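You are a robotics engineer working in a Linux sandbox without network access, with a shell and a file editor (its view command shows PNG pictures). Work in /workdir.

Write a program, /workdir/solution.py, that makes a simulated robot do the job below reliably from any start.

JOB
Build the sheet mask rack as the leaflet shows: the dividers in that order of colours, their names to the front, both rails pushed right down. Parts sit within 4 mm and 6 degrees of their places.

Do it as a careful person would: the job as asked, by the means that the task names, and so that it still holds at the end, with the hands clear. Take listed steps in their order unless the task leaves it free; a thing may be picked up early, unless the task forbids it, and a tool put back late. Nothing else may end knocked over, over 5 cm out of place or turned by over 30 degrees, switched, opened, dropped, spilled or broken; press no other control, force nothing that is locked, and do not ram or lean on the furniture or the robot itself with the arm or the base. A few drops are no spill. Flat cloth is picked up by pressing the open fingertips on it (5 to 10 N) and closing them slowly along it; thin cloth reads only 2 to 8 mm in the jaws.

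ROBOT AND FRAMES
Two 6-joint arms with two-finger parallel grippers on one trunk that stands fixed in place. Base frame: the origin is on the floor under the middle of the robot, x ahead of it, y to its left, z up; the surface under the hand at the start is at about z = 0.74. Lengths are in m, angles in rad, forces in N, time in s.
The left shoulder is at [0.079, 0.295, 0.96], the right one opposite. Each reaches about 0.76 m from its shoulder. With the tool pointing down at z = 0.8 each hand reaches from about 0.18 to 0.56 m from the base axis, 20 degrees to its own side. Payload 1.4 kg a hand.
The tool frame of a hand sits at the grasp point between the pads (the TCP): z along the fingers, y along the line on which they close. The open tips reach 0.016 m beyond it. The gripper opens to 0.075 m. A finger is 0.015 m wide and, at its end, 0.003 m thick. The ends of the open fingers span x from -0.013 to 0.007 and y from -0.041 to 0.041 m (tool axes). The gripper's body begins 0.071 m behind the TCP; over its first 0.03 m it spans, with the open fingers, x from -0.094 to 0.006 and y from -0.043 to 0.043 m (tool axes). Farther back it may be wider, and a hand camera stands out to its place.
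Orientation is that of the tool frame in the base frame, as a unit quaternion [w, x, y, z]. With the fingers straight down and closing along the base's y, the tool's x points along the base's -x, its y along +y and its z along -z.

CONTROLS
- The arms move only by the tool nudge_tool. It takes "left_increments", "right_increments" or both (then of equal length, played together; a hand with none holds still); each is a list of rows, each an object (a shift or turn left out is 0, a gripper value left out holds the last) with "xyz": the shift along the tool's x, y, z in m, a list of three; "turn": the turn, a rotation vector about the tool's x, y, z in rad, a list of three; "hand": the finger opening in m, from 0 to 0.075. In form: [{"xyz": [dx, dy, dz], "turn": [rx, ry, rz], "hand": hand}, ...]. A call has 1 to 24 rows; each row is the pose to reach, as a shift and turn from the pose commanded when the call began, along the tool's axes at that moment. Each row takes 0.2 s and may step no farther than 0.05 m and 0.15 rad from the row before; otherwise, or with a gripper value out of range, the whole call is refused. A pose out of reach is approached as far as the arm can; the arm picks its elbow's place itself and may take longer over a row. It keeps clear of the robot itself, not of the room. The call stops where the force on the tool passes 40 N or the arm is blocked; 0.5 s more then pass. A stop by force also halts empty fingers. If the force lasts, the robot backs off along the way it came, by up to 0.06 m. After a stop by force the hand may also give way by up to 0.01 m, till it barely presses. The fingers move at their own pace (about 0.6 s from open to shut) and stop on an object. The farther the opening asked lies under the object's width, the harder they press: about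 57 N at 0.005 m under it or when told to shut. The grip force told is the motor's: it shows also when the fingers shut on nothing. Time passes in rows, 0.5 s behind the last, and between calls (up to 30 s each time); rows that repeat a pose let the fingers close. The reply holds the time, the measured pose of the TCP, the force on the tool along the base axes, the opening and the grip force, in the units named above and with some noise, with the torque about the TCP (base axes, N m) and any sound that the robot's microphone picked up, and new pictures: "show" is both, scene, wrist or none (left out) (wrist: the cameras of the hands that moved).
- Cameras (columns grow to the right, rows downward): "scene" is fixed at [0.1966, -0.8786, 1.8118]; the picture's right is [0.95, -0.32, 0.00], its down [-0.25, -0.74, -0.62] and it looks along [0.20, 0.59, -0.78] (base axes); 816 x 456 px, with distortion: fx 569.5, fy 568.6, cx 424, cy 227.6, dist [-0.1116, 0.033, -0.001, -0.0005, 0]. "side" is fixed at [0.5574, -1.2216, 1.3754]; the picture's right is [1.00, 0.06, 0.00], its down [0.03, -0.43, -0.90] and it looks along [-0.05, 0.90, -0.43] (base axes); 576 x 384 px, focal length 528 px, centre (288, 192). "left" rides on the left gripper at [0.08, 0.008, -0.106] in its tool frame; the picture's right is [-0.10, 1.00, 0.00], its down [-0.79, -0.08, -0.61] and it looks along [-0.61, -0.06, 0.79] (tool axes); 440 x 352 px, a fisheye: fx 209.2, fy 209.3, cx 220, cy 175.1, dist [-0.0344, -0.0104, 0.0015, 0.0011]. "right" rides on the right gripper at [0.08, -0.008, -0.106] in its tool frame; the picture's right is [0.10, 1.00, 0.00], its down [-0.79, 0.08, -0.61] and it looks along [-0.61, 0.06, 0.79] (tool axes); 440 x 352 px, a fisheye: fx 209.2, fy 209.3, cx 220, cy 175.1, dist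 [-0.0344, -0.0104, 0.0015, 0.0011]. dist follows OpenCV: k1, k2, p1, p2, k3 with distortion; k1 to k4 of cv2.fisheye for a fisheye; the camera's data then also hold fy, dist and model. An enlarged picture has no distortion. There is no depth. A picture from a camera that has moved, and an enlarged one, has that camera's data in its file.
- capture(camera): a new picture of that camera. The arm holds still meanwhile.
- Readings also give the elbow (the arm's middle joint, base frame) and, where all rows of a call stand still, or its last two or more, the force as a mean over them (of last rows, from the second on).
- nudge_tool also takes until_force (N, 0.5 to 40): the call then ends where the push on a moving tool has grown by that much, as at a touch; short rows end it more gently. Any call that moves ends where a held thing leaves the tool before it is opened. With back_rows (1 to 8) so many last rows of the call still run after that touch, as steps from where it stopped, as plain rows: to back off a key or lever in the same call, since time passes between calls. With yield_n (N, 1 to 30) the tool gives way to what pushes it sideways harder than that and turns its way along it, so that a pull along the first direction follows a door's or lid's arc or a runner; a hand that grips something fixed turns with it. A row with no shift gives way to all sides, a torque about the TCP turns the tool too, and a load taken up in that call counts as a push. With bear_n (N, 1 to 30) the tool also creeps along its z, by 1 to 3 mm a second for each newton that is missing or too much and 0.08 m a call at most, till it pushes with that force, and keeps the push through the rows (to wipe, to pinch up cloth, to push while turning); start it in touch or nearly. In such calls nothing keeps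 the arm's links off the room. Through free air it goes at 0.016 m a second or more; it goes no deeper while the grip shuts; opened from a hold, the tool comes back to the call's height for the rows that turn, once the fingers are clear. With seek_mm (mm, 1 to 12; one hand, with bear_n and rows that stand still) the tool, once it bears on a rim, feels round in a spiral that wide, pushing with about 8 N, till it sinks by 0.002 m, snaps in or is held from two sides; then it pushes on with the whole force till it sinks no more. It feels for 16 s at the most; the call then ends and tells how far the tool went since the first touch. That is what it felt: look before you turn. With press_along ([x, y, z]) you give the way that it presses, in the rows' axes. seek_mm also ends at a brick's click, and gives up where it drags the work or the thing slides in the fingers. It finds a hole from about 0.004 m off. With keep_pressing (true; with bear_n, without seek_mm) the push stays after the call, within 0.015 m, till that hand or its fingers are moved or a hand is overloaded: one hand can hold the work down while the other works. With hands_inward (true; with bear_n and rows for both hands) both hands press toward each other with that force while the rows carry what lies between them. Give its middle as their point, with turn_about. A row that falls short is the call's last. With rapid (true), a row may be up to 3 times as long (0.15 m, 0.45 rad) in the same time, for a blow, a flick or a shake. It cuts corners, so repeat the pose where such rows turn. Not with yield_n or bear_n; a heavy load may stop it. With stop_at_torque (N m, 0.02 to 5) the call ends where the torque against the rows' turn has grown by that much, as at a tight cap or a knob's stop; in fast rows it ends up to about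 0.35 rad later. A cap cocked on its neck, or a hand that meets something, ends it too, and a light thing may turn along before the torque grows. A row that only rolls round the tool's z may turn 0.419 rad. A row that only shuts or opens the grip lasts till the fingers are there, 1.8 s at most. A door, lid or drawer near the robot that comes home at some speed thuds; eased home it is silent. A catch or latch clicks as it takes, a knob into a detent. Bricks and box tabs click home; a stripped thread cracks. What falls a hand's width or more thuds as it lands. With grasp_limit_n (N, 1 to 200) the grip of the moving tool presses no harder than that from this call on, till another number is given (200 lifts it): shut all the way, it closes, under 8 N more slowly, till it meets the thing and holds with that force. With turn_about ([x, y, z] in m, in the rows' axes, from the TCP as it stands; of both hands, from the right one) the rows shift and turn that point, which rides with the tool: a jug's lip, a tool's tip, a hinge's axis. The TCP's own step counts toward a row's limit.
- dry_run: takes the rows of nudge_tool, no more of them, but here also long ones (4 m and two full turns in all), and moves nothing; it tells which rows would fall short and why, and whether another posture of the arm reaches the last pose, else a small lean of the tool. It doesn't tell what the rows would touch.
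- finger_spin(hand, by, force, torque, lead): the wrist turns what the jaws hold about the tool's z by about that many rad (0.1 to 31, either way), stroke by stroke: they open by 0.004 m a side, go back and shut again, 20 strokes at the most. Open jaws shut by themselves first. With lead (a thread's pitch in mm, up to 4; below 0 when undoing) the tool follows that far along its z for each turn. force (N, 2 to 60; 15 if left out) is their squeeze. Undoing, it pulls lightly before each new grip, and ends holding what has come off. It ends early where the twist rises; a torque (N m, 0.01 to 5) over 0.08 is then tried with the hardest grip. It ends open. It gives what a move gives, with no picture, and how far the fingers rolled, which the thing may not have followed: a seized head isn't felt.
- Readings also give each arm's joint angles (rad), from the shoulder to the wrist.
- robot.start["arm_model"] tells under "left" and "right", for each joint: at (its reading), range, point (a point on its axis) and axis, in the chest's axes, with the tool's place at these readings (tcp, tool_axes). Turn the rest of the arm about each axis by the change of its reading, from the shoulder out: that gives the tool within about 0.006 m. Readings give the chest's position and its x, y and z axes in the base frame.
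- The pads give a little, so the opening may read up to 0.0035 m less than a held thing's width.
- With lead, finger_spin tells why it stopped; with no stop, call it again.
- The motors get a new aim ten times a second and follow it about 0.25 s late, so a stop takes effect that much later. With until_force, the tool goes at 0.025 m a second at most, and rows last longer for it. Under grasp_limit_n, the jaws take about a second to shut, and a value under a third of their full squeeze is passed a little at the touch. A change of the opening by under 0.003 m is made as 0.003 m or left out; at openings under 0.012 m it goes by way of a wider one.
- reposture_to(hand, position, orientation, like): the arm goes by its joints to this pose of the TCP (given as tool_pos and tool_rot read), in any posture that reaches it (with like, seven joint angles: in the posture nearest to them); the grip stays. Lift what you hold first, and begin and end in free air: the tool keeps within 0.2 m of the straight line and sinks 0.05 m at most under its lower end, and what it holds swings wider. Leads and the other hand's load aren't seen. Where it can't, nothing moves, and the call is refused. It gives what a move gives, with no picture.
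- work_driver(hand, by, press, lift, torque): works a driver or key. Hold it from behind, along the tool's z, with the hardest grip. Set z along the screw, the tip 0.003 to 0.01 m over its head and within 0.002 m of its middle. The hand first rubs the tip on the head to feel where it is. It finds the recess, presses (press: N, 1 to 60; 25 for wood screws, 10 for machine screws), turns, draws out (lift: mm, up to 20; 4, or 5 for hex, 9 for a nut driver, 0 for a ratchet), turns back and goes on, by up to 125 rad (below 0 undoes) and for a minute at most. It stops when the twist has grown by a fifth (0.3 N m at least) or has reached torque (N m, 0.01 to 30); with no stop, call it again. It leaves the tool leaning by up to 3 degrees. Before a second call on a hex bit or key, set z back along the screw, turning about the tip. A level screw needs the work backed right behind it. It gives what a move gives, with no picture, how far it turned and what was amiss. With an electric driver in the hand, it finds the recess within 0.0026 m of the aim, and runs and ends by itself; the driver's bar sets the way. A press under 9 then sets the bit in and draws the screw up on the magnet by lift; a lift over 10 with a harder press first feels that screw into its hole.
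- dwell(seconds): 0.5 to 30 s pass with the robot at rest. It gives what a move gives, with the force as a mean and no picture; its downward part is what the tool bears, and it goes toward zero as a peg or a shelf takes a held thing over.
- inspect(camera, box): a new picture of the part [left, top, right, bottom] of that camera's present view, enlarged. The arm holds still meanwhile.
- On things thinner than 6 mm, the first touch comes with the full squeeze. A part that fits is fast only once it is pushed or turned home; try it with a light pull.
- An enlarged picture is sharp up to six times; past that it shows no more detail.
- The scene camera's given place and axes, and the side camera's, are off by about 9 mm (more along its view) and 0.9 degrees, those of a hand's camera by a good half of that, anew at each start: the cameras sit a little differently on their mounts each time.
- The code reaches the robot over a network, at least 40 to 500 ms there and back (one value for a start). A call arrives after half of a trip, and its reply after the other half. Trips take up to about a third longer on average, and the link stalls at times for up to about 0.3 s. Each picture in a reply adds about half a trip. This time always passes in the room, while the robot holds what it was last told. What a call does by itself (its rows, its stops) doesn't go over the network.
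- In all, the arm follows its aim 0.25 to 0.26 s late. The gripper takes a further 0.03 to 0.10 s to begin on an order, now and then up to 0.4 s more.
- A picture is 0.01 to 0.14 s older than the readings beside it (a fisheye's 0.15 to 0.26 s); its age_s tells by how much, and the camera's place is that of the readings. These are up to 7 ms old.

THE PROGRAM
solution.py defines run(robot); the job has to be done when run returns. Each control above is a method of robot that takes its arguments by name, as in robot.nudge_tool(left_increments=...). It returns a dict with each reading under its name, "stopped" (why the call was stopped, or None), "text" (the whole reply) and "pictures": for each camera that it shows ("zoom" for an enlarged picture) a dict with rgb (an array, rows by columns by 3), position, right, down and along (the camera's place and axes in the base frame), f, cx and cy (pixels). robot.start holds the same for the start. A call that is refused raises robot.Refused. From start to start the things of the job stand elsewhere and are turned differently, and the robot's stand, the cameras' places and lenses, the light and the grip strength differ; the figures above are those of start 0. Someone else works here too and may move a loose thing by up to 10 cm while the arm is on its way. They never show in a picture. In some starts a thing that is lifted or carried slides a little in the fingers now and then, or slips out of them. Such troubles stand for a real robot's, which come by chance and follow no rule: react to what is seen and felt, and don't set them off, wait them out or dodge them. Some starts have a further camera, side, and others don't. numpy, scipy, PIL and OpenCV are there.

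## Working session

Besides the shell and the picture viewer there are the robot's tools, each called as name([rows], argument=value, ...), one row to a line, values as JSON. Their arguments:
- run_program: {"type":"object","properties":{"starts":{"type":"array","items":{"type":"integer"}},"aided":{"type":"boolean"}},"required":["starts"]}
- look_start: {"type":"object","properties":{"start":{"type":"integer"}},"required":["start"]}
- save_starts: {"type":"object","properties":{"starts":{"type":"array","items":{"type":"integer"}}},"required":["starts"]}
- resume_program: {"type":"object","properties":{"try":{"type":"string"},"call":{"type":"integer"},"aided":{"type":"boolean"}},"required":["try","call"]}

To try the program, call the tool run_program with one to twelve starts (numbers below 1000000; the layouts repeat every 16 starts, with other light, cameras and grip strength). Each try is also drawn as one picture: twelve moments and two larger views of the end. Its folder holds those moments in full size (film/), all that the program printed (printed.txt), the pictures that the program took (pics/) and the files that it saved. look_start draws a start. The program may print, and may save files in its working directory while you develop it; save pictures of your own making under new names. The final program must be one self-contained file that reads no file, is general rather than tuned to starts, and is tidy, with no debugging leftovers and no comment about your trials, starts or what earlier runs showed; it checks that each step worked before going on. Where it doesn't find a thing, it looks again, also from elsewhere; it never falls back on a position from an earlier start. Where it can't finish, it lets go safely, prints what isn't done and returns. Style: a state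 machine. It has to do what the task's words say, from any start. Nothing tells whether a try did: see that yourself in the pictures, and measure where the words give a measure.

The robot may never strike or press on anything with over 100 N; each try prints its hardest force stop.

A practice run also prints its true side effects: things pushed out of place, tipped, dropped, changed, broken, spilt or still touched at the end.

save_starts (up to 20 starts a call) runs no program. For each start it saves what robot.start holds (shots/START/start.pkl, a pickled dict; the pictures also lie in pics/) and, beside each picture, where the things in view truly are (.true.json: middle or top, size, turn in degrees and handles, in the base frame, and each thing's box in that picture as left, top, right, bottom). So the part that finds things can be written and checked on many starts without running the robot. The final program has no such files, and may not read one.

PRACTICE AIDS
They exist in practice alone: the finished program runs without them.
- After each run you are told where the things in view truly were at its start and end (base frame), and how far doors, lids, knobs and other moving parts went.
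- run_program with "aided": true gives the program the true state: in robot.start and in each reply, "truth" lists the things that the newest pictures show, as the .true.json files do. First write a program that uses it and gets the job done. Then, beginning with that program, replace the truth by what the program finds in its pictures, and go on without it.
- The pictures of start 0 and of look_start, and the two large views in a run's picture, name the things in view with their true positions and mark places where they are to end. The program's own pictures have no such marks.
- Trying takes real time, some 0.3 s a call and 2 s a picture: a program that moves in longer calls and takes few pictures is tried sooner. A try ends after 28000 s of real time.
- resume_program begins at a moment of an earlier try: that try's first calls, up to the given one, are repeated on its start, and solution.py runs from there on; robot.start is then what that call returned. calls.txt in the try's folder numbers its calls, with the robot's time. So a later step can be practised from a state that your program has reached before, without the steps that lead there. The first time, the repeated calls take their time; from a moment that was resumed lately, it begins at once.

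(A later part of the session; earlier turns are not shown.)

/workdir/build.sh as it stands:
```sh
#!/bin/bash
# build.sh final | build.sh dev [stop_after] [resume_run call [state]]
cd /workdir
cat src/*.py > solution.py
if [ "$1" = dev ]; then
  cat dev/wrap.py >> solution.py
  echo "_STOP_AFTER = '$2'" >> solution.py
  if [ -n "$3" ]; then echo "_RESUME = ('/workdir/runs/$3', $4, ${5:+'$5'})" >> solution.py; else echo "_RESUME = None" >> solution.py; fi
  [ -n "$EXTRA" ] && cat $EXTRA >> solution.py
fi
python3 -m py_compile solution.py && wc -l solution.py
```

```bash
cd /workdir && sed -n 321,620p src/g_job.py
```

```text
        leeway = LEEWAY * min(cell.setbacks, 3) / 4

        def nearer(stand, pull):
            return stand.imagined_at(stand.local @ frame(-EX * pull))

        @cache
        def picking(arm, pull):
            with nearer(part.parent, pull):
                return holds + rate(cell, arm, part, part.rest_pose, grips, part.wide, spare=self.spare)

        @cache
        def setting(arm, pull):
            with nearer(cell.base, pull):
                return [holds + self.rate_setting(arm, grips, berth, leeway).max(0) for berth in self.berths()]

        def trouble(pulls):
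            return sum(20 * MM + pull + 0.1 * (stand.drawn + pull + 5 * MM > MOST_OUT_OF_PLACE)
                       for stand, pull in zip(stands, pulls) if pull)

        for pulls in sorted(itertools.product(PULLS, PULLS), key=trouble):
            if part.parent is cell.base and pulls[0] != pulls[1]:
                continue
            choice = choose_grasp(cell, part, {arm: picking(arm, pulls[0]) for arm in cell.arms.values()},
                                  *({arm: setting(arm, pulls[1])[i] for arm in cell.arms.values()} for i in (0, -1)))
            if choice:
                self.arm, self.grasp = choice
                self.pulls = {stand: pull + 5 * MM for stand, pull in zip(stands, pulls) if pull}
                return self.draw_nearer if self.pulls else self.pick
        raise Setback(f"neither hand can bring the {part.name} to its place")

    def draw_nearer(self):
        for stand, pull in self.pulls.items():
            self.slide(stand, -pull)
        return self.plan

    def pick(self):
        arm, part = self.arm, self.part
        self.reach_for(arm, part, self.grasp, part.opening_for(self.grasp))
        part.local = invert(part.parent.pose) @ part.rest_pose
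        if not arm.take(part):
            part.known = False
            raise Setback(f"the fingers missed the {part.name}")
        self.move(arm, shifted(arm.pose, EZ * 30 * MM), pace=8 * MM)
        return self.carry

    def carry(self):
        """Decides how the part gets to its seat: straight, by the other hand or by the front groove."""
        cell, part, arm = self.cell, self.part, self.arm
        grip, (grips, holds) = invert(part.local), grips_for(part)
        if by_edges(grip):
            self.handover = choose_handover(cell, part, arm, grip, self.rate_rescue(arm), any_way=True)
            return self.hand_over if self.handover else self.finish
        for self.berth in self.berths():
            if self.rate_setting(arm, grip[None], self.berth, LEEWAY).max() > -np.inf:
                return self.approach
            taking = holds + self.rate_setting(cell.other(arm), grips, self.berth, LEEWAY / 2).max(0)
            self.handover = choose_handover(cell, part, arm, grip, taking) or choose_handover(cell, part, arm, grip, taking, True)
            if self.handover:
                return self.hand_over
        return self.put_back

    def hand_over(self):
        cell, part, giver = self.cell, self.part, self.arm
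        taker, (take, place) = cell.other(giver), self.handover
        back = part.shape.backed_off(take[None])[0]
        self.make_room(giver, [place @ invert(part.local)])
        self.travel(giver, place @ invert(part.local))
        taker.grip(part.wide)
        side = part.pose[:3, 0] * np.sign(part.pose[:2, 0] @ (taker.kinematics.column - part.pose[:2, 3]))
        self.travel(taker, *vantage(cell, taker, transform(part.pose, part.shape.face), side))
        self.sight_load(giver)
        if hand_gaps(invert(part.local)[None], take[None]) < HANDS_APART / 2:
            return self.carry
        self.travel(taker, part.pose @ back)
        self.sight_load(giver)
        self.move(taker, part.pose @ back, part.pose @ take, pace=12 * MM)
        self.sight_load(giver)
        self.check(taker, taker.home_in(part.pose @ take, spread(1, 1)))
        if not taker.take(part):
            raise Setback(f"the fingers missed the {part.name}")
        self.arm = taker
        self.let_go(giver, part)
        return self.carry

    def put_back(self):
        """Stands the part in a tray, to grip it anew or to be rid of it."""
        cell, part, arm = self.cell, self.part, self.arm
        if part.is_rail:
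            places = [(tray, RAIL_IN_TRAY @ frame(turn=EZ * turn))
                      for tray in cell.trays.values() if not cell.riders(tray) for turn in (0, np.pi)]
        else:
            places = [(tray, slot) for tray in cell.trays.values() for slot in cell.free_slots(tray, tray.shape.used)]
        grip = invert(part.local)[None]
        merits = [rate(cell, arm, part, tray.pose @ place, grip, part.narrow, LEEWAY)[0] for tray, place in places]
        if max(merits, default=-np.inf) == -np.inf:
            raise Setback(f"there is no place to put the {part.name} down")
        tray, place = places[np.argmax(merits)]

        def above(height):
            return shifted(tray.pose @ place @ invert(part.local), EZ * height * MM)

        self.make_room(arm, [above(0)])
        self.travel(arm, above(50))
        for height in (28, 22):
            self.look([arm], tray)
            self.check(arm, arm.home_in(above(height), spread(0.7, 0.5)))
        arm.move(above(-6), pace=2.5 * MM, until_force=self.touch)
        if arm.pose[2, 3] > above(9)[2, 3]:
            raise Setback(f"the {part.name} does not go into the {tray.name}")
        part.parent, part.local = tray, place
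        self.let_go(arm, part)
        return self.next_part

    def approach(self):
        """Brings the part near its seat and the other hand's camera to where it sees both."""
        cell, part, arm = self.cell, self.part, self.arm
        watcher, grip = cell.other(arm), invert(part.local)
        turn = int(self.rate_setting(arm, grip[None], self.berth, LEEWAY).argmax())
        self.way = turn if part.is_rail else 1 if transform(grip, EZ * -30 * MM)[1] > 0 else -1
        goal = self.releases(self.berth)[turn] @ grip
        waiting = [shifted(goal, cell.base.pose[:3, :3] @ shift) for shift in part.waiting]
        self.make_room(arm, [goal, *waiting])
        self.travel(arm, *waiting)
        side = cell.base.pose[:3, :3] @ [-1, np.sign(part.seat[1, 3]), 0]
        visits = [arm.pose, goal @ BACK_OFF]
        with arm.hand.imagined_at(shifted(goal, EZ * 18 * MM)):
            poses = vantage(cell, watcher, transform(part.pose, part.shape.face), side, visits, cell.base)
        self.travel(watcher, *poses)
        self.watcher, self.tries = watcher, 0
        return self.align

    def align(self):
        part, arm = self.part, self.arm
        tolerance = spread([1.3, 0.7, 2] if part.is_rail else [0.8, 1.3, 2], [1, 1.2, 0.6])
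        for _ in range(6):
            if not self.sees_part(self.look_at_rack()):
                raise Setback(f"the {part.name} is not seen in the hand")
            if self.rate_setting(arm, invert(part.local)[None], self.berth, 1.5 * LEEWAY).max() == -np.inf:
                return self.carry
            (hover, *_), lead = self.way_in()
            miss = np.abs(difference(hover @ lead, part.pose @ lead))
            if (miss < tolerance).all():
                break
            if miss[3:].max() > 15 * DEG:
                return self.approach
            self.check(arm, arm.home_in(hover @ invert(part.local), spread(0.7, 0.5)))
            if arm.fell_short:
                raise Setback(f"the {arm.side} arm does not reach the {part.name}'s place")
        return self.insert

    def insert(self):
        """Lowers the part along its way in; a plate that sticks on the last stretch gets a second push.

        A plate is far enough in once the groove holds both its ends; a rail, once it has caught all
        the ears and lies over the notches.
        """
        base, part, arm = self.cell.base, self.part, self.arm
        start = invert(base.pose) @ arm.pose
        for first in (1, -2):
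            arm.move(*(self.way_in()[0][first:] @ invert(part.local)), pace=2.5 * MM, until_force=self.touch)
            self.check(arm)
            seen = self.sees_part(self.look_at_rack())
            gap = part.height_above(base.pose @ self.berth) if seen else np.inf
            if part.is_rail or not 2 * MM < gap < 12 * MM:
                break
        outward = abs(transform(invert(base.pose) @ part.pose, EZ * RAIL_TEETH)[1]) - abs(part.seat[1, 3])
        caught = gap < part.play or gap < RAIL_CAUGHT and outward < 1 * MM if part.is_rail else gap < PLATE_CAUGHT
        if caught and gap > -5 * MM:
            return self.release
        self.move(arm, shifted(arm.pose, EZ * 8 * MM), base.pose @ start, pace=4 * MM)
        self.tries += 1
        if self.tries > 3:
            raise Setback(f"the {part.name} does not go in")
        return self.align

    def release(self):
        """Lets go. A seated plate is tipped to the back of its play, so that all stand alike for the rails."""
        base, part, arm = self.cell.base, self.part, self.arm
        part.attach(base)
        if not part.is_rail and self.for_good:
            arm.load = None
            arm.grip(part.narrow)
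            push = arm.width / 2 - part.shape.high[0] + MOST_SWAY * (arm.pose[2, 3] - part.pose[2, 3])
            self.move(arm, shifted(arm.pose, push * base.pose[:3, 0]), pace=3 * MM, rest=2)
        self.let_go(arm, part)
        self.tries = 0
        return self.press if part.is_rail else self.verify

    def press(self):
        """Pushes a rail right down with the closed fingertips."""
        cell, part = self.cell, self.part
        part.local, self.berth = shifted(part.seat, EX * np.median(cell.sways())), part.seat
        grips, holds = grips_for(part)
        spots = part.lowered([0, 1, 12 + 9], 5) @ grips
        arm, spot = self.best_grip(cell.base, spots, lambda arm: holds + 3 * (arm is self.arm), 0, LEEWAY)
        self.arm, self.watcher = arm, self.watcher if arm is self.arm else None
        self.reach_for(arm, cell.base, spot, 0)
        arm.move(shifted(cell.base.pose @ spot, -EZ * (12 + self.touch) * MM), pace=2.5 * MM, until_force=self.touch)
        self.move(arm, cell.base.pose @ spot, cell.base.pose @ spot @ BACK_OFF, pace=10 * MM)
        return self.verify

    def verify(self):
        """Checks that the part has gone home. One that has not is pressed harder or set anew."""
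        part = self.part
        self.arm.grip(part.wide)
        gap = self.cell.gap_under(self.look_at_rack(), part, self.berth)
        part.placed = gap < part.play and self.for_good
        self.tries += 1
        if gap < part.play:
            return self.next_part
        if part.is_rail and part.known:
            return self.press if self.tries < 3 else self.plan
        raise Setback(f"the {part.name} has not gone home")

    def straighten(self):
        """Stands a leaning plate upright with a slow, light pinch; rails take the others along."""
        cell, plate = self.cell, self.stray_plate()
        self.nudges += 1
        grips, holds = grips_for(plate)
        arm, grip = self.best_grip(plate, grips, lambda arm: grips[:, 2, 3] / (20 * MM) + np.minimum(holds, 0.5), plate.wide, LEEWAY)
        self.reach_for(arm, plate, grip, plate.wide)
        arm.grip(0, force=3)
        plate.local = upright(plate.local)
        self.let_go(arm, plate)
        self.look([arm], cell.base)
        return self.next_part

    def reconsider(self):
        """Plans anew, with more reach to spare."""
        self.spare += 8 * MM
        return self.next_part

    def recover(self):
        """Draws both hands back and surveys the table anew."""
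        self.cell.setbacks += 1
        self.tries = self.spare = 0
        for arm in self.cell.arms.values():
            if arm.load and not arm.feels(arm.load):
                self.lost_at[arm.load] = arm.load.pose[:2, 3]
                arm.load.known, arm.load = False, None
            if not arm.load and self.part:
                arm.grip(max(arm.width, self.part.narrow + 8 * MM))
            if clearance(self.cell, arm, [arm.pose])[0] < 25 * MM:
                arm.move(shifted(arm.pose, EZ * 35 * MM) if arm.load else arm.pose @ BACK_OFF, pace=8 * MM)
        for arm in self.cell.arms.values():
            self.park(arm)
        return self.survey

    def tidy_up(self):
        """Puts back what was drawn far, and stands the rack upright."""
        for stand in self.cell.stands:
            if stand.drawn > MOST_OUT_OF_PLACE and self.cell.setbacks < 4:
                self.slide(stand, stand.drawn - MOST_OUT_OF_PLACE / 2)
        return self.straighten if self.stray_plate() else self.look_over

    def look_over(self):
        """Checks from both sides that the rails are right down and that the rack is upright."""
        cell = self.cell
        for side, rail in cell.rails.items():
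            arm = cell.arms[side]
            views = self.look_from(arm, cell.base, transform(rail.seat, rail.shape.face), [-0.5, arm.sign, 0])
            rail.placed, rail.known = cell.gap_under(views, rail, rail.seat) < rail.play, True
        return self.finish if all(part.placed for part in cell.parts) and not self.stray_plate() else self.next_part

    def finish(self):
        """Puts down what is still held, takes the hands away and tells what is not done."""
        cell = self.cell
        if self.arm and self.arm.load:
            with suppress(*self.failures):
                self.put_back()
        for arm in cell.arms.values():
            with suppress(*self.failures):
                if arm.load:
                    self.park(arm)
                    arm.move(shifted(arm.pose, -EZ * 0.22), pace=5 * MM, until_force=8)
                    self.let_go(arm, arm.load)
                self.park(arm)
        missing = [part.name for part in cell.parts if not part.placed]
        if missing:
            print("Not in place:", ", ".join(missing))
        elif abs(np.median(cell.sways())) > LEANING:
            print("The rack is built, but it still leans.")
        else:
            print("The rack is built.")


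def run(robot):
    Job(robot).run()
```

```bash
cd /workdir && cp -r src src_bak_ctx11 && ./build.sh dev
```

```text
2400 solution.py
```

run_program(starts=[60,77,8,85,89,90,94,95,96,97,98,99], aided=true)

```text
start 60: the program ran to its end; ended at 1159 s after 513 calls; force stops 0; side effects: none; picture: runs/032_start60/film.png
truly, at the start (base frame, m): grooved base middle [0.483, -0.173, 0.751], turned -82.0 degrees; back plate middle [0.587, -0.437, 0.811], turned -88.0 degrees; olive divider middle [0.51, 0.11, 0.801], turned -87.0 degrees; cucumber divider middle [0.536, -0.438, 0.801], turned -88.0 degrees; blueberry divider middle [0.465, 0.108, 0.801], turned -87.0 degrees; pomegranate divider middle [0.449, -0.441, 0.795], turned -88.0 degrees; honey divider middle [0.557, 0.112, 0.795], turned -87.0 degrees; aloe divider middle [0.494, -0.44, 0.795], turned -88.0 degrees; notched rail middle [0.361, 0.103, 0.755], turned 3.0 degrees; notched rail middle [0.387, -0.444, 0.755], turned 2.0 degrees; left file tray middle [0.453, 0.107, 0.75], turned -87.0 degrees; right file tray middle [0.479, -0.44, 0.75], turned -88.0 degrees
truly, at the end (base frame, m): grooved base middle [0.457, -0.177, 0.751], turned -81.0 degrees; back plate middle [0.54, -0.164, 0.814], turned -81.0 degrees; olive divider middle [0.512, -0.168, 0.804], turned -81.0 degrees; cucumber divider middle [0.485, -0.173, 0.804], turned -81.0 degrees; blueberry divider middle [0.457, -0.177, 0.804], turned -81.0 degrees; pomegranate divider middle [0.429, -0.182, 0.798], turned -81.0 degrees; honey divider middle [0.402, -0.186, 0.798], turned -81.0 degrees; aloe divider middle [0.374, -0.19, 0.798], turned -82.0 degrees; notched rail middle [0.447, -0.111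, 0.809], turned -81.0 degrees; notched rail middle [0.467, -0.243, 0.809], turned 99.0 degrees; right file tray middle [0.479, -0.44, 0.75], turned -88.0 degrees; left file tray middle [0.454, 0.107, 0.75], turned -87.0 degrees
truly, parts that move: pink gift box right back ear turns from 90 (shut) to 0 (open) degrees: 0 at the start, 0 to 0 on the way, 0 at the end; pink gift box right lid wing turns from 90 (shut) to 0 (open) degrees: 0 at the start, 0 to 0 on the way, 0 at the end; pink gift box right front ear turns from 90 (shut) to 0 (open) degrees: -0 at the start, -0 to -0 on the way, -0 at the end; pink gift box right side turns from 90 (shut) to 0 (open) degrees: 0 at the start, 0 to 0 on the way, 0 at the end
      43 find_loose FAIL at [285.11  28.76 766.38] up [-0.99 -0.01 -0.1 ] [l 151 0.40]
      392 find_loose FAIL at [ 573.   -287.78  765.86] up [-1.   -0.02  0.01] [r 173 0.22]
The rack is built.

start 77: the program ran to its end; ended at 932 s after 443 calls; force stops 0; side effects: none; picture: runs/032_start77/film.png
truly, at the start (base frame, m): grooved base middle [0.344, -0.16, 0.751], turned -86.0 degrees; back plate middle [0.445, -0.418, 0.811], turned -97.0 degrees; olive divider middle [0.39, 0.177, 0.801], turned -92.0 degrees; cucumber divider middle [0.395, -0.412, 0.801], turned -97.0 degrees; blueberry divider middle [0.345, 0.179, 0.801], turned -92.0 degrees; pomegranate divider middle [0.308, -0.401, 0.795], turned -97.0 degrees; honey divider middle [0.437, 0.176, 0.795], turned -92.0 degrees; aloe divider middle [0.353, -0.407, 0.795], turned -97.0 degrees; notched rail middle [0.241, 0.183, 0.755], turned -2.0 degrees; notched rail middle [0.246, -0.394, 0.755], turned -7.0 degrees; right file tray middle [0.338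, -0.405, 0.75], turned -97.0 degrees; left file tray middle [0.333, 0.18, 0.75], turned -92.0 degrees
truly, at the end (base frame, m): grooved base middle [0.344, -0.16, 0.751], turned -86.0 degrees; back plate middle [0.427, -0.154, 0.814], turned -86.0 degrees; olive divider middle [0.4, -0.156, 0.804], turned -86.0 degrees; cucumber divider middle [0.372, -0.158, 0.804], turned -86.0 degrees; blueberry divider middle [0.344, -0.16, 0.804], turned -86.0 degrees; pomegranate divider middle [0.316, -0.162, 0.798], turned -86.0 degrees; honey divider middle [0.288, -0.164, 0.798], turned -86.0 degrees; aloe divider middle [0.26, -0.165, 0.798], turned -86.0 degrees; notched rail middle [0.339, -0.093, 0.809], turned -86.0 degrees; notched rail middle [0.349, -0.226, 0.809], turned 94.0 degrees; right file tray middle [0.338, -0.405, 0.75], turned -97.0 degrees; left file tray middle [0.333, 0.18, 0.75], turned -92.0 degrees; rack leaflet middle [0.629, -0.162, 0.873], turned -97.0 degrees
      7 locate FAIL Rtray 76.3/9.1 [r 96 0.96]
      10 locate FAIL Rtray 8.0/0.3 [r 152 0.79]
      34 locate FAIL Ltray 89.8/4.4 [l 94 0.98]
   call 260   (['right hand out of reach, approached as far as the arm can'], 'row 11 (row 11: the arm would meet the other arm; s
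approach: the right arm was stopped: fell behind
   call 274   (['right hand out of reach, approached as far as the arm can'], 'row 7 (row 7: the arm would meet the other arm; sho
The rack is built.

start 8: the program ran to its end; ended at 1015 s after 519 calls; force stops 0; side effects: none; picture: runs/032_start8/film.png
truly, at the start (base frame, m): grooved base middle [0.504, -0.107, 0.751], turned -90.0 degrees; back plate middle [0.564, -0.347, 0.811], turned -94.0 degrees; olive divider middle [0.525, 0.227, 0.801], turned -78.0 degrees; cucumber divider middle [0.514, -0.344, 0.801], turned -94.0 degrees; blueberry divider middle [0.481, 0.217, 0.801], turned -78.0 degrees; pomegranate divider middle [0.426, -0.338, 0.795], turned -94.0 degrees; honey divider middle [0.571, 0.236, 0.795], turned -78.0 degrees; aloe divider middle [0.471, -0.341, 0.795], turned -94.0 degrees; notched rail middle [0.378, 0.196, 0.755], turned 12.0 degrees; notched rail middle [0.364, -0.334, 0.755], turned -4.0 degrees; left file tray middle [0.468, 0.215, 0.75], turned -78.0 degrees; right file tray middle [0.456, -0.34, 0.75], turned -94.0 degrees
truly, at the end (base frame, m): grooved base middle [0.504, -0.107, 0.751], turned -90.0 degrees; back plate middle [0.588, -0.107, 0.814], turned -90.0 degrees; olive divider middle [0.56, -0.107, 0.804], turned -90.0 degrees; cucumber divider middle [0.532, -0.107, 0.804], turned -90.0 degrees; blueberry divider middle [0.504, -0.107, 0.804], turned -90.0 degrees; pomegranate divider middle [0.476, -0.107, 0.798], turned -90.0 degrees; honey divider middle [0.448, -0.107, 0.798], turned -90.0 degrees; aloe divider middle [0.42, -0.107, 0.798], turned -90.0 degrees; notched rail middle [0.504, -0.04, 0.809], turned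 90.0 degrees; notched rail middle [0.503, -0.174, 0.809], turned -90.0 degrees; right file tray middle [0.427, -0.337, 0.75], turned -93.0 degrees; left file tray middle [0.469, 0.215, 0.75], turned -78.0 degrees
truly, parts that move: pink gift box right lid wing turns from 90 (shut) to 0 (open) degrees: 0 at the start, 0 to 0 on the way, 0 at the end
      18 find_loose FAIL at [ 464.56 -214.23  768.44] up [-1.   -0.06  0.06] [r 136 0.45]
pick: the right arm does not reach the back plate this way
The rack is built.

start 85: the program ran to its end; ended at 1106 s after 574 calls; force stops 0; side effects: none; picture: runs/032_start85/film.png
truly, at the start (base frame, m): grooved base middle [0.436, -0.168, 0.751], turned -89.0 degrees; back plate middle [0.496, -0.439, 0.811], turned -93.0 degrees; olive divider middle [0.427, 0.213, 0.801], turned -95.0 degrees; cucumber divider middle [0.446, -0.437, 0.801], turned -93.0 degrees; blueberry divider middle [0.383, 0.217, 0.801], turned -95.0 degrees; pomegranate divider middle [0.358, -0.433, 0.795], turned -93.0 degrees; honey divider middle [0.475, 0.209, 0.795], turned -95.0 degrees; aloe divider middle [0.403, -0.435, 0.795], turned -93.0 degrees; notched rail middle [0.278, 0.226, 0.755], turned -5.0 degrees; notched rail middle [0.296, -0.43, 0.755], turned -3.0 degrees; right file tray middle [0.388, -0.434, 0.75], turned -93.0 degrees; left file tray middle [0.37, 0.218, 0.75], turned -95.0 degrees
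truly, at the end (base frame, m): grooved base middle [0.436, -0.172, 0.751], turned -91.0 degrees; back plate middle [0.519, -0.173, 0.814], turned -91.0 degrees; olive divider middle [0.492, -0.172, 0.804], turned -91.0 degrees; cucumber divider middle [0.464, -0.172, 0.804], turned -91.0 degrees; blueberry divider middle [0.436, -0.172, 0.804], turned -91.0 degrees; pomegranate divider middle [0.408, -0.172, 0.798], turned -91.0 degrees; honey divider middle [0.38, -0.172, 0.798], turned -91.0 degrees; aloe divider middle [0.352, -0.171, 0.798], turned -91.0 degrees; notched rail middle [0.436, -0.106, 0.81], turned 90.0 degrees; notched rail middle [0.435, -0.239, 0.81], turned 89.0 degrees; right file tray middle [0.388, -0.434, 0.75], turned -93.0 degrees; left file tray middle [0.371, 0.218, 0.75], turned -95.0 degrees
truly, parts that move: pink gift box lid turns from 90 (shut) to 0 (open) degrees: 0 at the start, 0 to 0 on the way, 0 at the end; pink gift box lid flap turns from 90 (shut) to 0 (open) degrees: 0 at the start, 0 to 0 on the way, 0 at the end
   call 134   (['right hand out of reach, approached as far as the arm can'], 'row 7 (row 7: the arm would meet the other arm; sho
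insert: the back plate does not go in
      162 find_loose FAIL load 0.0/0.0 at [304.92 371.45 761.69] up [-1.   -0.01 -0.02] [l 131 0.39] (0 0.00)
   call 178   (['right hand out of reach, approached as far as the arm can'], 'row 15 (row 15: the arm would meet the other arm; s
   call 181   (['right hand out of reach, approached as far as the arm can'], 'row 4 (row 4: the arm would meet the other arm; sho
   call 185   (['right hand out of reach, approached as far as the arm can'], 'row 2 (row 2: the arm would meet the other arm; sho
      440 find_loose FAIL at [ 280.74 -415.42  764.  ] up [-1.  0.  0.] [r 83 0.27]
The rack is built.

start 89: the program ran to its end; ended at 1037 s after 482 calls; force stops 0; side effects: none; picture: runs/032_start89/film.png
truly, at the start (base frame, m): grooved base middle [0.464, -0.137, 0.751], turned -87.0 degrees; back plate middle [0.577, -0.409, 0.811], turned -90.0 degrees; olive divider middle [0.535, 0.17, 0.801], turned -83.0 degrees; cucumber divider middle [0.527, -0.409, 0.801], turned -90.0 degrees; blueberry divider middle [0.49, 0.164, 0.801], turned -83.0 degrees; pomegranate divider middle [0.439, -0.408, 0.795], turned -90.0 degrees; honey divider middle [0.582, 0.176, 0.795], turned -83.0 degrees; aloe divider middle [0.484, -0.408, 0.795], turned -90.0 degrees; notched rail middle [0.386, 0.151, 0.755], turned 7.0 degrees; notched rail middle [0.377, -0.408, 0.755], turned 0.0 degrees; right file tray middle [0.469, -0.408, 0.75], turned -90.0 degrees; left file tray middle [0.478, 0.162, 0.75], turned -83.0 degrees
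truly, at the end (base frame, m): grooved base middle [0.464, -0.137, 0.751], turned -87.0 degrees; back plate middle [0.548, -0.133, 0.814], turned -87.0 degrees; olive divider middle [0.52, -0.134, 0.804], turned -87.0 degrees; cucumber divider middle [0.492, -0.136, 0.804], turned -87.0 degrees; blueberry divider middle [0.464, -0.137, 0.804], turned -87.0 degrees; pomegranate divider middle [0.436, -0.139, 0.798], turned -87.0 degrees; honey divider middle [0.408, -0.14, 0.798], turned -87.0 degrees; aloe divider middle [0.38, -0.141, 0.798], turned -87.0 degrees; notched rail middle [0.461, -0.071, 0.809], turned 93.0 degrees; notched rail middle [0.467, -0.204, 0.809], turned 93.0 degrees; right file tray middle [0.446, -0.408, 0.75], turned -90.0 degrees; left file tray middle [0.477, 0.162, 0.75], turned -83.0 degrees
The rack is built.

start 90: the program ran to its end; ended at 1164 s after 511 calls; force stops 0; side effects: none; picture: runs/032_start90/film.png
truly, at the start (base frame, m): grooved base middle [0.431, -0.175, 0.751], turned -93.0 degrees; back plate middle [0.537, -0.47, 0.811], turned -100.0 degrees; olive divider middle [0.474, 0.194, 0.801], turned -83.0 degrees; cucumber divider middle [0.487, -0.461, 0.801], turned -100.0 degrees; blueberry divider middle [0.429, 0.189, 0.801], turned -83.0 degrees; pomegranate divider middle [0.401, -0.446, 0.795], turned -100.0 degrees; honey divider middle [0.521, 0.2, 0.795], turned -83.0 degrees; aloe divider middle [0.445, -0.454, 0.795], turned -100.0 degrees; notched rail middle [0.325, 0.176, 0.755], turned 7.0 degrees; notched rail middle [0.34, -0.435, 0.755], turned -10.0 degrees; left file tray middle [0.416, 0.187, 0.75], turned -83.0 degrees; right file tray middle [0.43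, -0.451, 0.75], turned -100.0 degrees
truly, at the end (base frame, m): grooved base middle [0.431, -0.175, 0.751], turned -93.0 degrees; back plate middle [0.515, -0.179, 0.814], turned -93.0 degrees; olive divider middle [0.487, -0.178, 0.804], turned -93.0 degrees; cucumber divider middle [0.459, -0.176, 0.804], turned -93.0 degrees; blueberry divider middle [0.431, -0.175, 0.804], turned -93.0 degrees; pomegranate divider middle [0.403, -0.174, 0.798], turned -93.0 degrees; honey divider middle [0.375, -0.172, 0.798], turned -93.0 degrees; aloe divider middle [0.348, -0.171, 0.798], turned -93.0 degrees; notched rail middle [0.435, -0.108, 0.809], turned 87.0 degrees; notched rail middle [0.428, -0.242, 0.809], turned 87.0 degrees; right file tray middle [0.431, -0.451, 0.75], turned -100.0 degrees; left file tray middle [0.416, 0.187, 0.75], turned -83.0 degrees
      29 locate FAIL Ltray 45.4/10.1 [l 123 0.78]
      46 find_loose FAIL at [366.51 325.96 767.8 ] up [-1.    0.04  0.07] [l 152 0.40]
pick: the right arm does not reach the back plate this way
      390 find_loose FAIL at [ 478.82 -319.06  768.76] up [-1. -0.  0.] [r 154 0.35]
The rack is built.

start 94: the program ran to its end; ended at 1101 s after 526 calls; force stops 0; side effects: none; picture: runs/032_start94/film.png
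truly, at the start (base frame, m): grooved base middle [0.488, -0.116, 0.751], turned -97.0 degrees; back plate middle [0.584, -0.378, 0.811], turned -85.0 degrees; olive divider middle [0.534, 0.131, 0.801], turned -93.0 degrees; cucumber divider middle [0.534, -0.383, 0.801], turned -85.0 degrees; blueberry divider middle [0.489, 0.134, 0.801], turned -93.0 degrees; pomegranate divider middle [0.446, -0.391, 0.795], turned -85.0 degrees; honey divider middle [0.581, 0.129, 0.795], turned -93.0 degrees; aloe divider middle [0.491, -0.387, 0.795], turned -85.0 degrees; notched rail middle [0.384, 0.14, 0.755], turned -3.0 degrees; notched rail middle [0.385, -0.397, 0.755], turned 5.0 degrees; left file tray middle [0.476, 0.134, 0.75], turned -93.0 degrees; right file tray middle [0.476, -0.388, 0.75], turned -85.0 degrees
truly, at the end (base frame, m): grooved base middle [0.488, -0.116, 0.751], turned -97.0 degrees; back plate middle [0.572, -0.125, 0.814], turned -97.0 degrees; olive divider middle [0.544, -0.122, 0.804], turned -97.0 degrees; cucumber divider middle [0.516, -0.119, 0.804], turned -97.0 degrees; blueberry divider middle [0.488, -0.115, 0.804], turned -97.0 degrees; pomegranate divider middle [0.46, -0.112, 0.798], turned -97.0 degrees; honey divider middle [0.433, -0.109, 0.798], turned -97.0 degrees; aloe divider middle [0.405, -0.105, 0.798], turned -97.0 degrees; notched rail middle [0.497, -0.049, 0.809], turned 83.0 degrees; notched rail middle [0.481, -0.181, 0.809], turned 83.0 degrees; right file tray middle [0.45, -0.392, 0.75], turned -85.0 degrees; left file tray middle [0.448, 0.135, 0.75], turned -94.0 degrees
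truly, parts that move: pink gift box right lid wing turns from 90 (shut) to 0 (open) degrees: 0 at the start, 0 to 0 on the way, 0 at the end; pink gift box right back ear turns from 90 (shut) to 0 (open) degrees: 0 at the start, 0 to 0 on the way, 0 at the end; pink gift box right front ear turns from 90 (shut) to 0 (open) degrees: -0 at the start, -0 to -0 on the way, -0 at the end; pink gift box right side turns from 90 (shut) to 0 (open) degrees: 0 at the start, 0 to 0 on the way, 0 at the end
The rack is built.

start 95: the program ran to its end; ended at 1165 s after 494 calls; force stops 0; side effects: none; picture: runs/032_start95/film.png
truly, at the start (base frame, m): grooved base middle [0.477, -0.165, 0.751], turned -98.0 degrees; back plate middle [0.582, -0.406, 0.811], turned -92.0 degrees; olive divider middle [0.522, 0.133, 0.801], turned -87.0 degrees; cucumber divider middle [0.531, -0.405, 0.801], turned -92.0 degrees; blueberry divider middle [0.477, 0.131, 0.801], turned -87.0 degrees; pomegranate divider middle [0.443, -0.402, 0.795], turned -92.0 degrees; honey divider middle [0.569, 0.136, 0.795], turned -87.0 degrees; aloe divider middle [0.488, -0.403, 0.795], turned -92.0 degrees; notched rail middle [0.373, 0.125, 0.755], turned 3.0 degrees; notched rail middle [0.381, -0.401, 0.755], turned -2.0 degrees; left file tray middle [0.464, 0.13, 0.75], turned -87.0 degrees; right file tray middle [0.473, -0.403, 0.75], turned -92.0 degrees
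truly, at the end (base frame, m): grooved base middle [0.477, -0.165, 0.751], turned -98.0 degrees; back plate middle [0.56, -0.176, 0.814], turned -98.0 degrees; olive divider middle [0.533, -0.173, 0.804], turned -98.0 degrees; cucumber divider middle [0.505, -0.169, 0.804], turned -98.0 degrees; blueberry divider middle [0.477, -0.165, 0.804], turned -98.0 degrees; pomegranate divider middle [0.449, -0.162, 0.798], turned -98.0 degrees; honey divider middle [0.421, -0.158, 0.798], turned -98.0 degrees; aloe divider middle [0.393, -0.155, 0.798], turned -97.0 degrees; notched rail middle [0.486, -0.099, 0.809], turned -97.0 degrees; notched rail middle [0.468, -0.232, 0.809], turned 83.0 degrees; right file tray middle [0.448, -0.401, 0.75], turned -92.0 degrees; left file tray middle [0.464, 0.13, 0.75], turned -87.0 degrees
The rack is built.

start 96: the program ran to its end; ended at 1170 s after 510 calls; force stops 0; side effects: none; picture: runs/032_start96/film.png
truly, at the start (base frame, m): grooved base middle [0.45, -0.15, 0.751], turned -90.0 degrees; back plate middle [0.546, -0.382, 0.811], turned -90.0 degrees; olive divider middle [0.491, 0.122, 0.801], turned -90.0 degrees; cucumber divider middle [0.496, -0.382, 0.801], turned -90.0 degrees; blueberry divider middle [0.446, 0.122, 0.801], turned -90.0 degrees; pomegranate divider middle [0.408, -0.381, 0.795], turned -90.0 degrees; honey divider middle [0.538, 0.122, 0.795], turned -90.0 degrees; aloe divider middle [0.453, -0.382, 0.795], turned -90.0 degrees; notched rail middle [0.341, 0.122, 0.755], turned 0.0 degrees; notched rail middle [0.346, -0.381, 0.755], turned 0.0 degrees; right file tray middle [0.438, -0.381, 0.75], turned -90.0 degrees; left file tray middle [0.433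, 0.122, 0.75], turned -90.0 degrees
truly, at the end (base frame, m): grooved base middle [0.45, -0.15, 0.751], turned -90.0 degrees; back plate middle [0.534, -0.15, 0.814], turned -90.0 degrees; olive divider middle [0.506, -0.15, 0.804], turned -90.0 degrees; cucumber divider middle [0.478, -0.15, 0.804], turned -90.0 degrees; blueberry divider middle [0.45, -0.15, 0.804], turned -90.0 degrees; pomegranate divider middle [0.422, -0.15, 0.798], turned -90.0 degrees; honey divider middle [0.394, -0.15, 0.798], turned -90.0 degrees; aloe divider middle [0.366, -0.15, 0.798], turned -90.0 degrees; notched rail middle [0.45, -0.083, 0.81], turned -90.0 degrees; notched rail middle [0.45, -0.217, 0.81], turned 90.0 degrees; right file tray middle [0.438, -0.381, 0.75], turned -90.0 degrees; left file tray middle [0.434, 0.122, 0.75], turned -90.0 degrees
truly, parts that move: pink gift box right back ear turns from 90 (shut) to 0 (open) degrees: 0 at the start, 0 to 0 on the way, 0 at the end; pink gift box right lid wing turns from 90 (shut) to 0 (open) degrees: 0 at the start, 0 to 0 on the way, 0 at the end; pink gift box right side turns from 90 (shut) to 0 (open) degrees: 0 at the start, 0 to 0 on the way, 0 at the end
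   call 413 STOP stopped in row 5 (right hand): the held thing left the tool; the commanded pose   
pick: the right rail has slipped out
The rack is built.

start 97: the program ran to its end; ended at 1063 s after 447 calls; force stops 0; side effects: none; picture: runs/032_start97/film.png
truly, at the start (base frame, m): grooved base middle [0.42, -0.173, 0.751], turned -101.0 degrees; back plate middle [0.532, -0.45, 0.811], turned -84.0 degrees; olive divider middle [0.488, 0.136, 0.801], turned -69.0 degrees; cucumber divider middle [0.482, -0.456, 0.801], turned -84.0 degrees; blueberry divider middle [0.446, 0.12, 0.801], turned -69.0 degrees; pomegranate divider middle [0.395, -0.465, 0.795], turned -84.0 degrees; honey divider middle [0.532, 0.153, 0.795], turned -69.0 degrees; aloe divider middle [0.439, -0.46, 0.795], turned -84.0 degrees; notched rail middle [0.348, 0.083, 0.755], turned 21.0 degrees; notched rail middle [0.333, -0.472, 0.755], turned 6.0 degrees; left file tray middle [0.434, 0.115, 0.75], turned -69.0 degrees; right file tray middle [0.424, -0.462, 0.75], turned -84.0 degrees
truly, at the end (base frame, m): grooved base middle [0.42, -0.173, 0.751], turned -101.0 degrees; back plate middle [0.503, -0.19, 0.814], turned -101.0 degrees; olive divider middle [0.475, -0.184, 0.804], turned -101.0 degrees; cucumber divider middle [0.447, -0.179, 0.804], turned -101.0 degrees; blueberry divider middle [0.42, -0.173, 0.804], turned -101.0 degrees; pomegranate divider middle [0.392, -0.168, 0.798], turned -101.0 degrees; honey divider middle [0.365, -0.162, 0.798], turned -101.0 degrees; aloe divider middle [0.338, -0.157, 0.798], turned -101.0 degrees; notched rail middle [0.434, -0.108, 0.81], turned -101.0 degrees; notched rail middle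 [0.407, -0.239, 0.81], turned 79.0 degrees; right file tray middle [0.424, -0.462, 0.75], turned -84.0 degrees; left file tray middle [0.434, 0.115, 0.75], turned -69.0 degrees
The rack is built.

start 98: the program ran to its end; ended at 1204 s after 548 calls; force stops 0; side effects: none; picture: runs/032_start98/film.png
truly, at the start (base frame, m): grooved base middle [0.473, -0.174, 0.751], turned -91.0 degrees; back plate middle [0.587, -0.414, 0.811], turned -83.0 degrees; olive divider middle [0.506, 0.09, 0.801], turned -91.0 degrees; cucumber divider middle [0.536, -0.42, 0.801], turned -83.0 degrees; blueberry divider middle [0.461, 0.091, 0.801], turned -91.0 degrees; pomegranate divider middle [0.449, -0.43, 0.795], turned -83.0 degrees; honey divider middle [0.553, 0.089, 0.795], turned -91.0 degrees; aloe divider middle [0.494, -0.425, 0.795], turned -83.0 degrees; notched rail middle [0.356, 0.094, 0.755], turned -1.0 degrees; notched rail middle [0.388, -0.438, 0.755], turned 7.0 degrees; left file tray middle [0.448, 0.092, 0.75], turned -91.0 degrees; right file tray middle [0.479, -0.427, 0.75], turned -83.0 degrees
truly, at the end (base frame, m): grooved base middle [0.436, -0.173, 0.751], turned -91.0 degrees; back plate middle [0.52, -0.174, 0.814], turned -91.0 degrees; olive divider middle [0.492, -0.174, 0.804], turned -91.0 degrees; cucumber divider middle [0.464, -0.174, 0.804], turned -91.0 degrees; blueberry divider middle [0.436, -0.174, 0.804], turned -91.0 degrees; pomegranate divider middle [0.408, -0.173, 0.798], turned -91.0 degrees; honey divider middle [0.38, -0.173, 0.798], turned -91.0 degrees; aloe divider middle [0.352, -0.172, 0.798], turned -91.0 degrees; notched rail middle [0.437, -0.107, 0.81], turned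 -91.0 degrees; notched rail middle [0.435, -0.24, 0.81], turned 89.0 degrees; right file tray middle [0.464, -0.43, 0.75], turned -83.0 degrees; left file tray middle [0.448, 0.092, 0.75], turned -91.0 degrees
      44 find_loose FAIL at [444.93 211.78 765.59] up [-1.    0.02  0.01] [l 133 0.42]
      372 find_loose FAIL at [ 462.7  -314.8   773.15] up [-1.   -0.04  0.03] [r 152 0.39]
      388 find_loose FAIL at [527.59 230.03 761.38] up [-0.99  0.04 -0.12] [l 114 0.24]
      401 find_loose FAIL at [480.9  -62.51 760.18] up [-1.    0.03 -0.  ] [r 137 0.39]
      417 find_loose FAIL at [ 464.3  -314.19  774.86] up [-1.    0.02  0.01] [r 139 0.35]
The rack is built.

start 99: the program ran to its end; ended at 317 s after 185 calls; force stops 0; side effects: none; picture: runs/032_start99/film.png
truly, at the start (base frame, m): grooved base middle [0.425, -0.104, 0.751], turned -92.0 degrees; back plate middle [0.542, -0.375, 0.811], turned -100.0 degrees; olive divider middle [0.488, 0.223, 0.801], turned -93.0 degrees; cucumber divider middle [0.492, -0.366, 0.801], turned -100.0 degrees; blueberry divider middle [0.443, 0.225, 0.801], turned -93.0 degrees; pomegranate divider middle [0.406, -0.35, 0.795], turned -100.0 degrees; honey divider middle [0.536, 0.22, 0.795], turned -93.0 degrees; aloe divider middle [0.45, -0.358, 0.795], turned -100.0 degrees; notched rail middle [0.339, 0.231, 0.755], turned -3.0 degrees; notched rail middle [0.345, -0.339, 0.755], turned -10.0 degrees; right file tray middle [0.435, -0.355, 0.75], turned -100.0 degrees; left file tray middle [0.431, 0.226, 0.75], turned -93.0 degrees
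truly, at the end (base frame, m): grooved base middle [0.425, -0.104, 0.751], turned -92.0 degrees; back plate middle [0.414, -0.182, 0.765], turned -22.0 degrees; olive divider middle [0.488, 0.223, 0.801], turned -93.0 degrees; cucumber divider middle [0.453, -0.384, 0.801], turned -91.0 degrees; blueberry divider middle [0.443, 0.225, 0.801], turned -93.0 degrees; pomegranate divider middle [0.372, -0.381, 0.795], turned -91.0 degrees; honey divider middle [0.536, 0.22, 0.795], turned -93.0 degrees; aloe divider middle [0.417, -0.392, 0.795], turned -91.0 degrees; notched rail middle [0.339, 0.231, 0.755], turned -3.0 degrees; notched rail middle [0.307, -0.377, 0.755], turned -1.0 degrees; left file tray middle [0.431, 0.226, 0.75], turned -93.0 degrees; right file tray middle [0.398, -0.378, 0.75], turned -91.0 degrees; rack leaflet middle [0.748, 0.025, 0.873], turned -79.0 degrees
      175 look FAIL [r 525 0.10]
      177 locate FAIL base 10.5/0.2 [r 401 0.28]
      179 look FAIL [r 509 0.06]
      181 locate FAIL base 10.2/0.4 [r 402 0.16]
      183 look FAIL [r 627 0.05]
      185 locate FAIL base 5.6/0.3 [r 631 0.58]
survey: the base is not to be seen
dev: gave up
```

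```bash
cd /workdir; cut -c1-170 runs/032_start99/trace.txt | sed -n 1,150p
```

```text
  0 t0 cpu1 SURVEY   
      2 calibrate ok
      4 locate ok base 26.7/2.2 Rhand 3.6/0.8 [r 517 0.99]
      7 locate ok Rtray 48.2/5.7 Rhand 2.1/0.6 [r 167 0.99]
      8 take_stock - Rhand 1.2/0.3 [r 451 0.97]
      21 find_loose ok at [ 340.49 -343.41  744.  ] up [0. 0. 1.] [r 58 0.94]
      25 calibrate ok
      27 locate ok Lhand 14.7/5.1 [l 546 0.96]
      30 locate ok Ltray 65.2/1.2 Lhand 2.2/0.9 [l 147 0.98]
      31 take_stock - Lhand 1.0/0.2 [l 392 0.98]
      44 find_loose ok at [323.35 222.62 744.  ] up [0. 0. 1.] [l 88 0.98]
 45 t47 cpu22 NEXT_PART   
 45 t47 cpu22 PLAN back plate  
 45 t47 cpu22 PICK back plate right y+15 z86 h+1 l-0
      48 look ok Rtray 2.1/0.1 Rhand 6.6/1.7 [r 528 0.93]
pick: the right arm does not reach the back plate this way
 48 t54 cpu23 NEXT_PART back plate right 
 48 t54 cpu23 PLAN back plate right 
 48 t54 cpu25 DRAW_NEARER back plate right {'right tray': 17}
      53 look ok Rtray 5.2/0.4 Rhand 8.2/0.9 [r 204 0.91]
      55 look ok Rtray 0.7/0.0 Rhand 1.0/0.4 [r 187 0.96]
      57 look ok Rtray 0.6/0.0 Rhand 0.4/0.4 [r 154 0.96]
      64 look ok Rtray 2.2/0.0 Rhand 4.8/2.0 [r 188 0.92]
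 64 t86 cpu27 PLAN back plate right 
 64 t86 cpu28 PICK back plate right y+0 z96 h+1 l-15
      69 look ok Rtray 3.7/0.1 Rhand 5.0/0.8 [r 521 0.95]
      71 look ok Rtray 2.6/0.2 Rhand 2.0/0.5 [r 643 0.94]
      73 look ok Rtray 1.6/0.1 Rhand 1.3/0.7 [r 493 0.92]
 78 t120 cpu32 CARRY back plate right y+0 z98 h+1 l-15
 78 t120 cpu32 APPROACH back plate right y+0 z98 h+1 l-15
 82 t135 cpu34 ALIGN back plate right y+0 z98 h+1 l-15
      84 look ok base 1.9/0.2 Rhand 2.4/1.0 Lhand 2.5/3.2 load 10.9/1.9 [l 424 0.84] (88 0.43) [r 402 0.98] (42 0.72) off [-23.88  -2.42  87.9   -1.44  -0.25   0.98]
align: the back plate is not seen in the hand
 84 t135 cpu36 RECOVER back plate right y+3 z88 h+1 l-16
 88 t150 cpu36 SURVEY back plate right y+3 z88 h+1 l-16
      91 look ok base 1.6/0.1 Lhand 2.0/0.2 load 0.0/0.0 [l 618 0.94] (0 0.00) off [-178.36 -252.23  150.05  -10.96  -13.39   88.1 ]
      93 look ok Ltray 1.4/0.2 Lhand 2.0/0.4 load 0.0/0.0 [l 429 0.98] (0 0.00)
      94 take_stock - Lhand 0.2/0.1 load 0.0/0.0 [l 374 0.96] (0 0.00)
 95 t166 cpu38 CARRY back plate right y+3 z88 h+1 l-16
 95 t166 cpu38 APPROACH back plate right y+3 z88 h+1 l-16
   call 96 STOP stopped in row 13 (right hand): the held thing left the tool; the commanded pose  
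approach: the back plate has slipped out
 96 t169 cpu38 RECOVER back plate right y+3 z88 h+1 l-16
 98 t174 cpu38 SURVEY back plate right y+3 z88 h+1 l-16
      101 look FAIL [r 627 0.29]
      103 locate FAIL base 2.2/0.1 [r 582 0.51]
      105 look FAIL [r 617 0.37]
      107 locate FAIL base 1.7/0.1 [r 569 0.59]
      109 look FAIL [r 633 0.51]
      111 locate FAIL base 4.9/0.2 [r 553 0.27]
      113 look FAIL [r 562 0.15]
      115 locate FAIL base 4.9/0.2 [r 465 0.54]
      117 look FAIL [r 529 0.16]
      119 locate FAIL base 10.4/0.1 [r 386 0.26]
      121 look FAIL [r 493 0.05]
      123 locate FAIL base 11.2/0.2 [r 396 0.18]
      125 look FAIL [r 618 0.06]
      127 locate FAIL base 7.0/0.2 [r 630 0.63]
survey: the base is not to be seen
127 t216 cpu63 RECOVER back plate right y+3 z88 h+1 l-16
128 t223 cpu63 SURVEY back plate right y+3 z88 h+1 l-16
      130 look FAIL [r 617 0.59]
      132 locate FAIL base 0.6/0.0 [r 569 0.51]
      134 look FAIL [r 617 0.58]
      136 locate FAIL base 0.5/0.1 [r 567 0.55]
      138 look FAIL [r 636 0.28]
      140 locate FAIL base 6.5/0.1 [r 554 0.28]
      142 look FAIL [r 561 0.12]
      144 locate FAIL base 5.3/0.1 [r 459 0.57]
      146 look FAIL [r 540 0.13]
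      148 locate FAIL base 10.6/0.2 [r 388 0.24]
      150 look FAIL [r 481 0.06]
      152 locate FAIL base 9.4/0.2 [r 388 0.15]
      154 look FAIL [r 627 0.06]
      156 locate FAIL base 4.0/0.2 [r 623 0.64]
survey: the base is not to be seen
156 t263 cpu89 RECOVER back plate right y+3 z88 h+1 l-16
157 t271 cpu89 SURVEY back plate right y+3 z88 h+1 l-16
      159 look FAIL [r 618 0.41]
      161 locate FAIL base 1.4/0.0 [r 580 0.57]
      163 look FAIL [r 616 0.43]
      165 locate FAIL base 1.2/0.2 [r 568 0.59]
      167 look FAIL [r 640 0.44]
      169 locate FAIL base 4.8/0.3 [r 554 0.26]
      171 look FAIL [r 563 0.17]
      173 locate FAIL base 4.6/0.3 [r 458 0.48]
      175 look FAIL [r 525 0.10]
      177 locate FAIL base 10.5/0.2 [r 401 0.28]
      179 look FAIL [r 509 0.06]
      181 locate FAIL base 10.2/0.4 [r 402 0.16]
      183 look FAIL [r 627 0.05]
      185 locate FAIL base 5.6/0.3 [r 631 0.58]
survey: the base is not to be seen
dev: gave up
```

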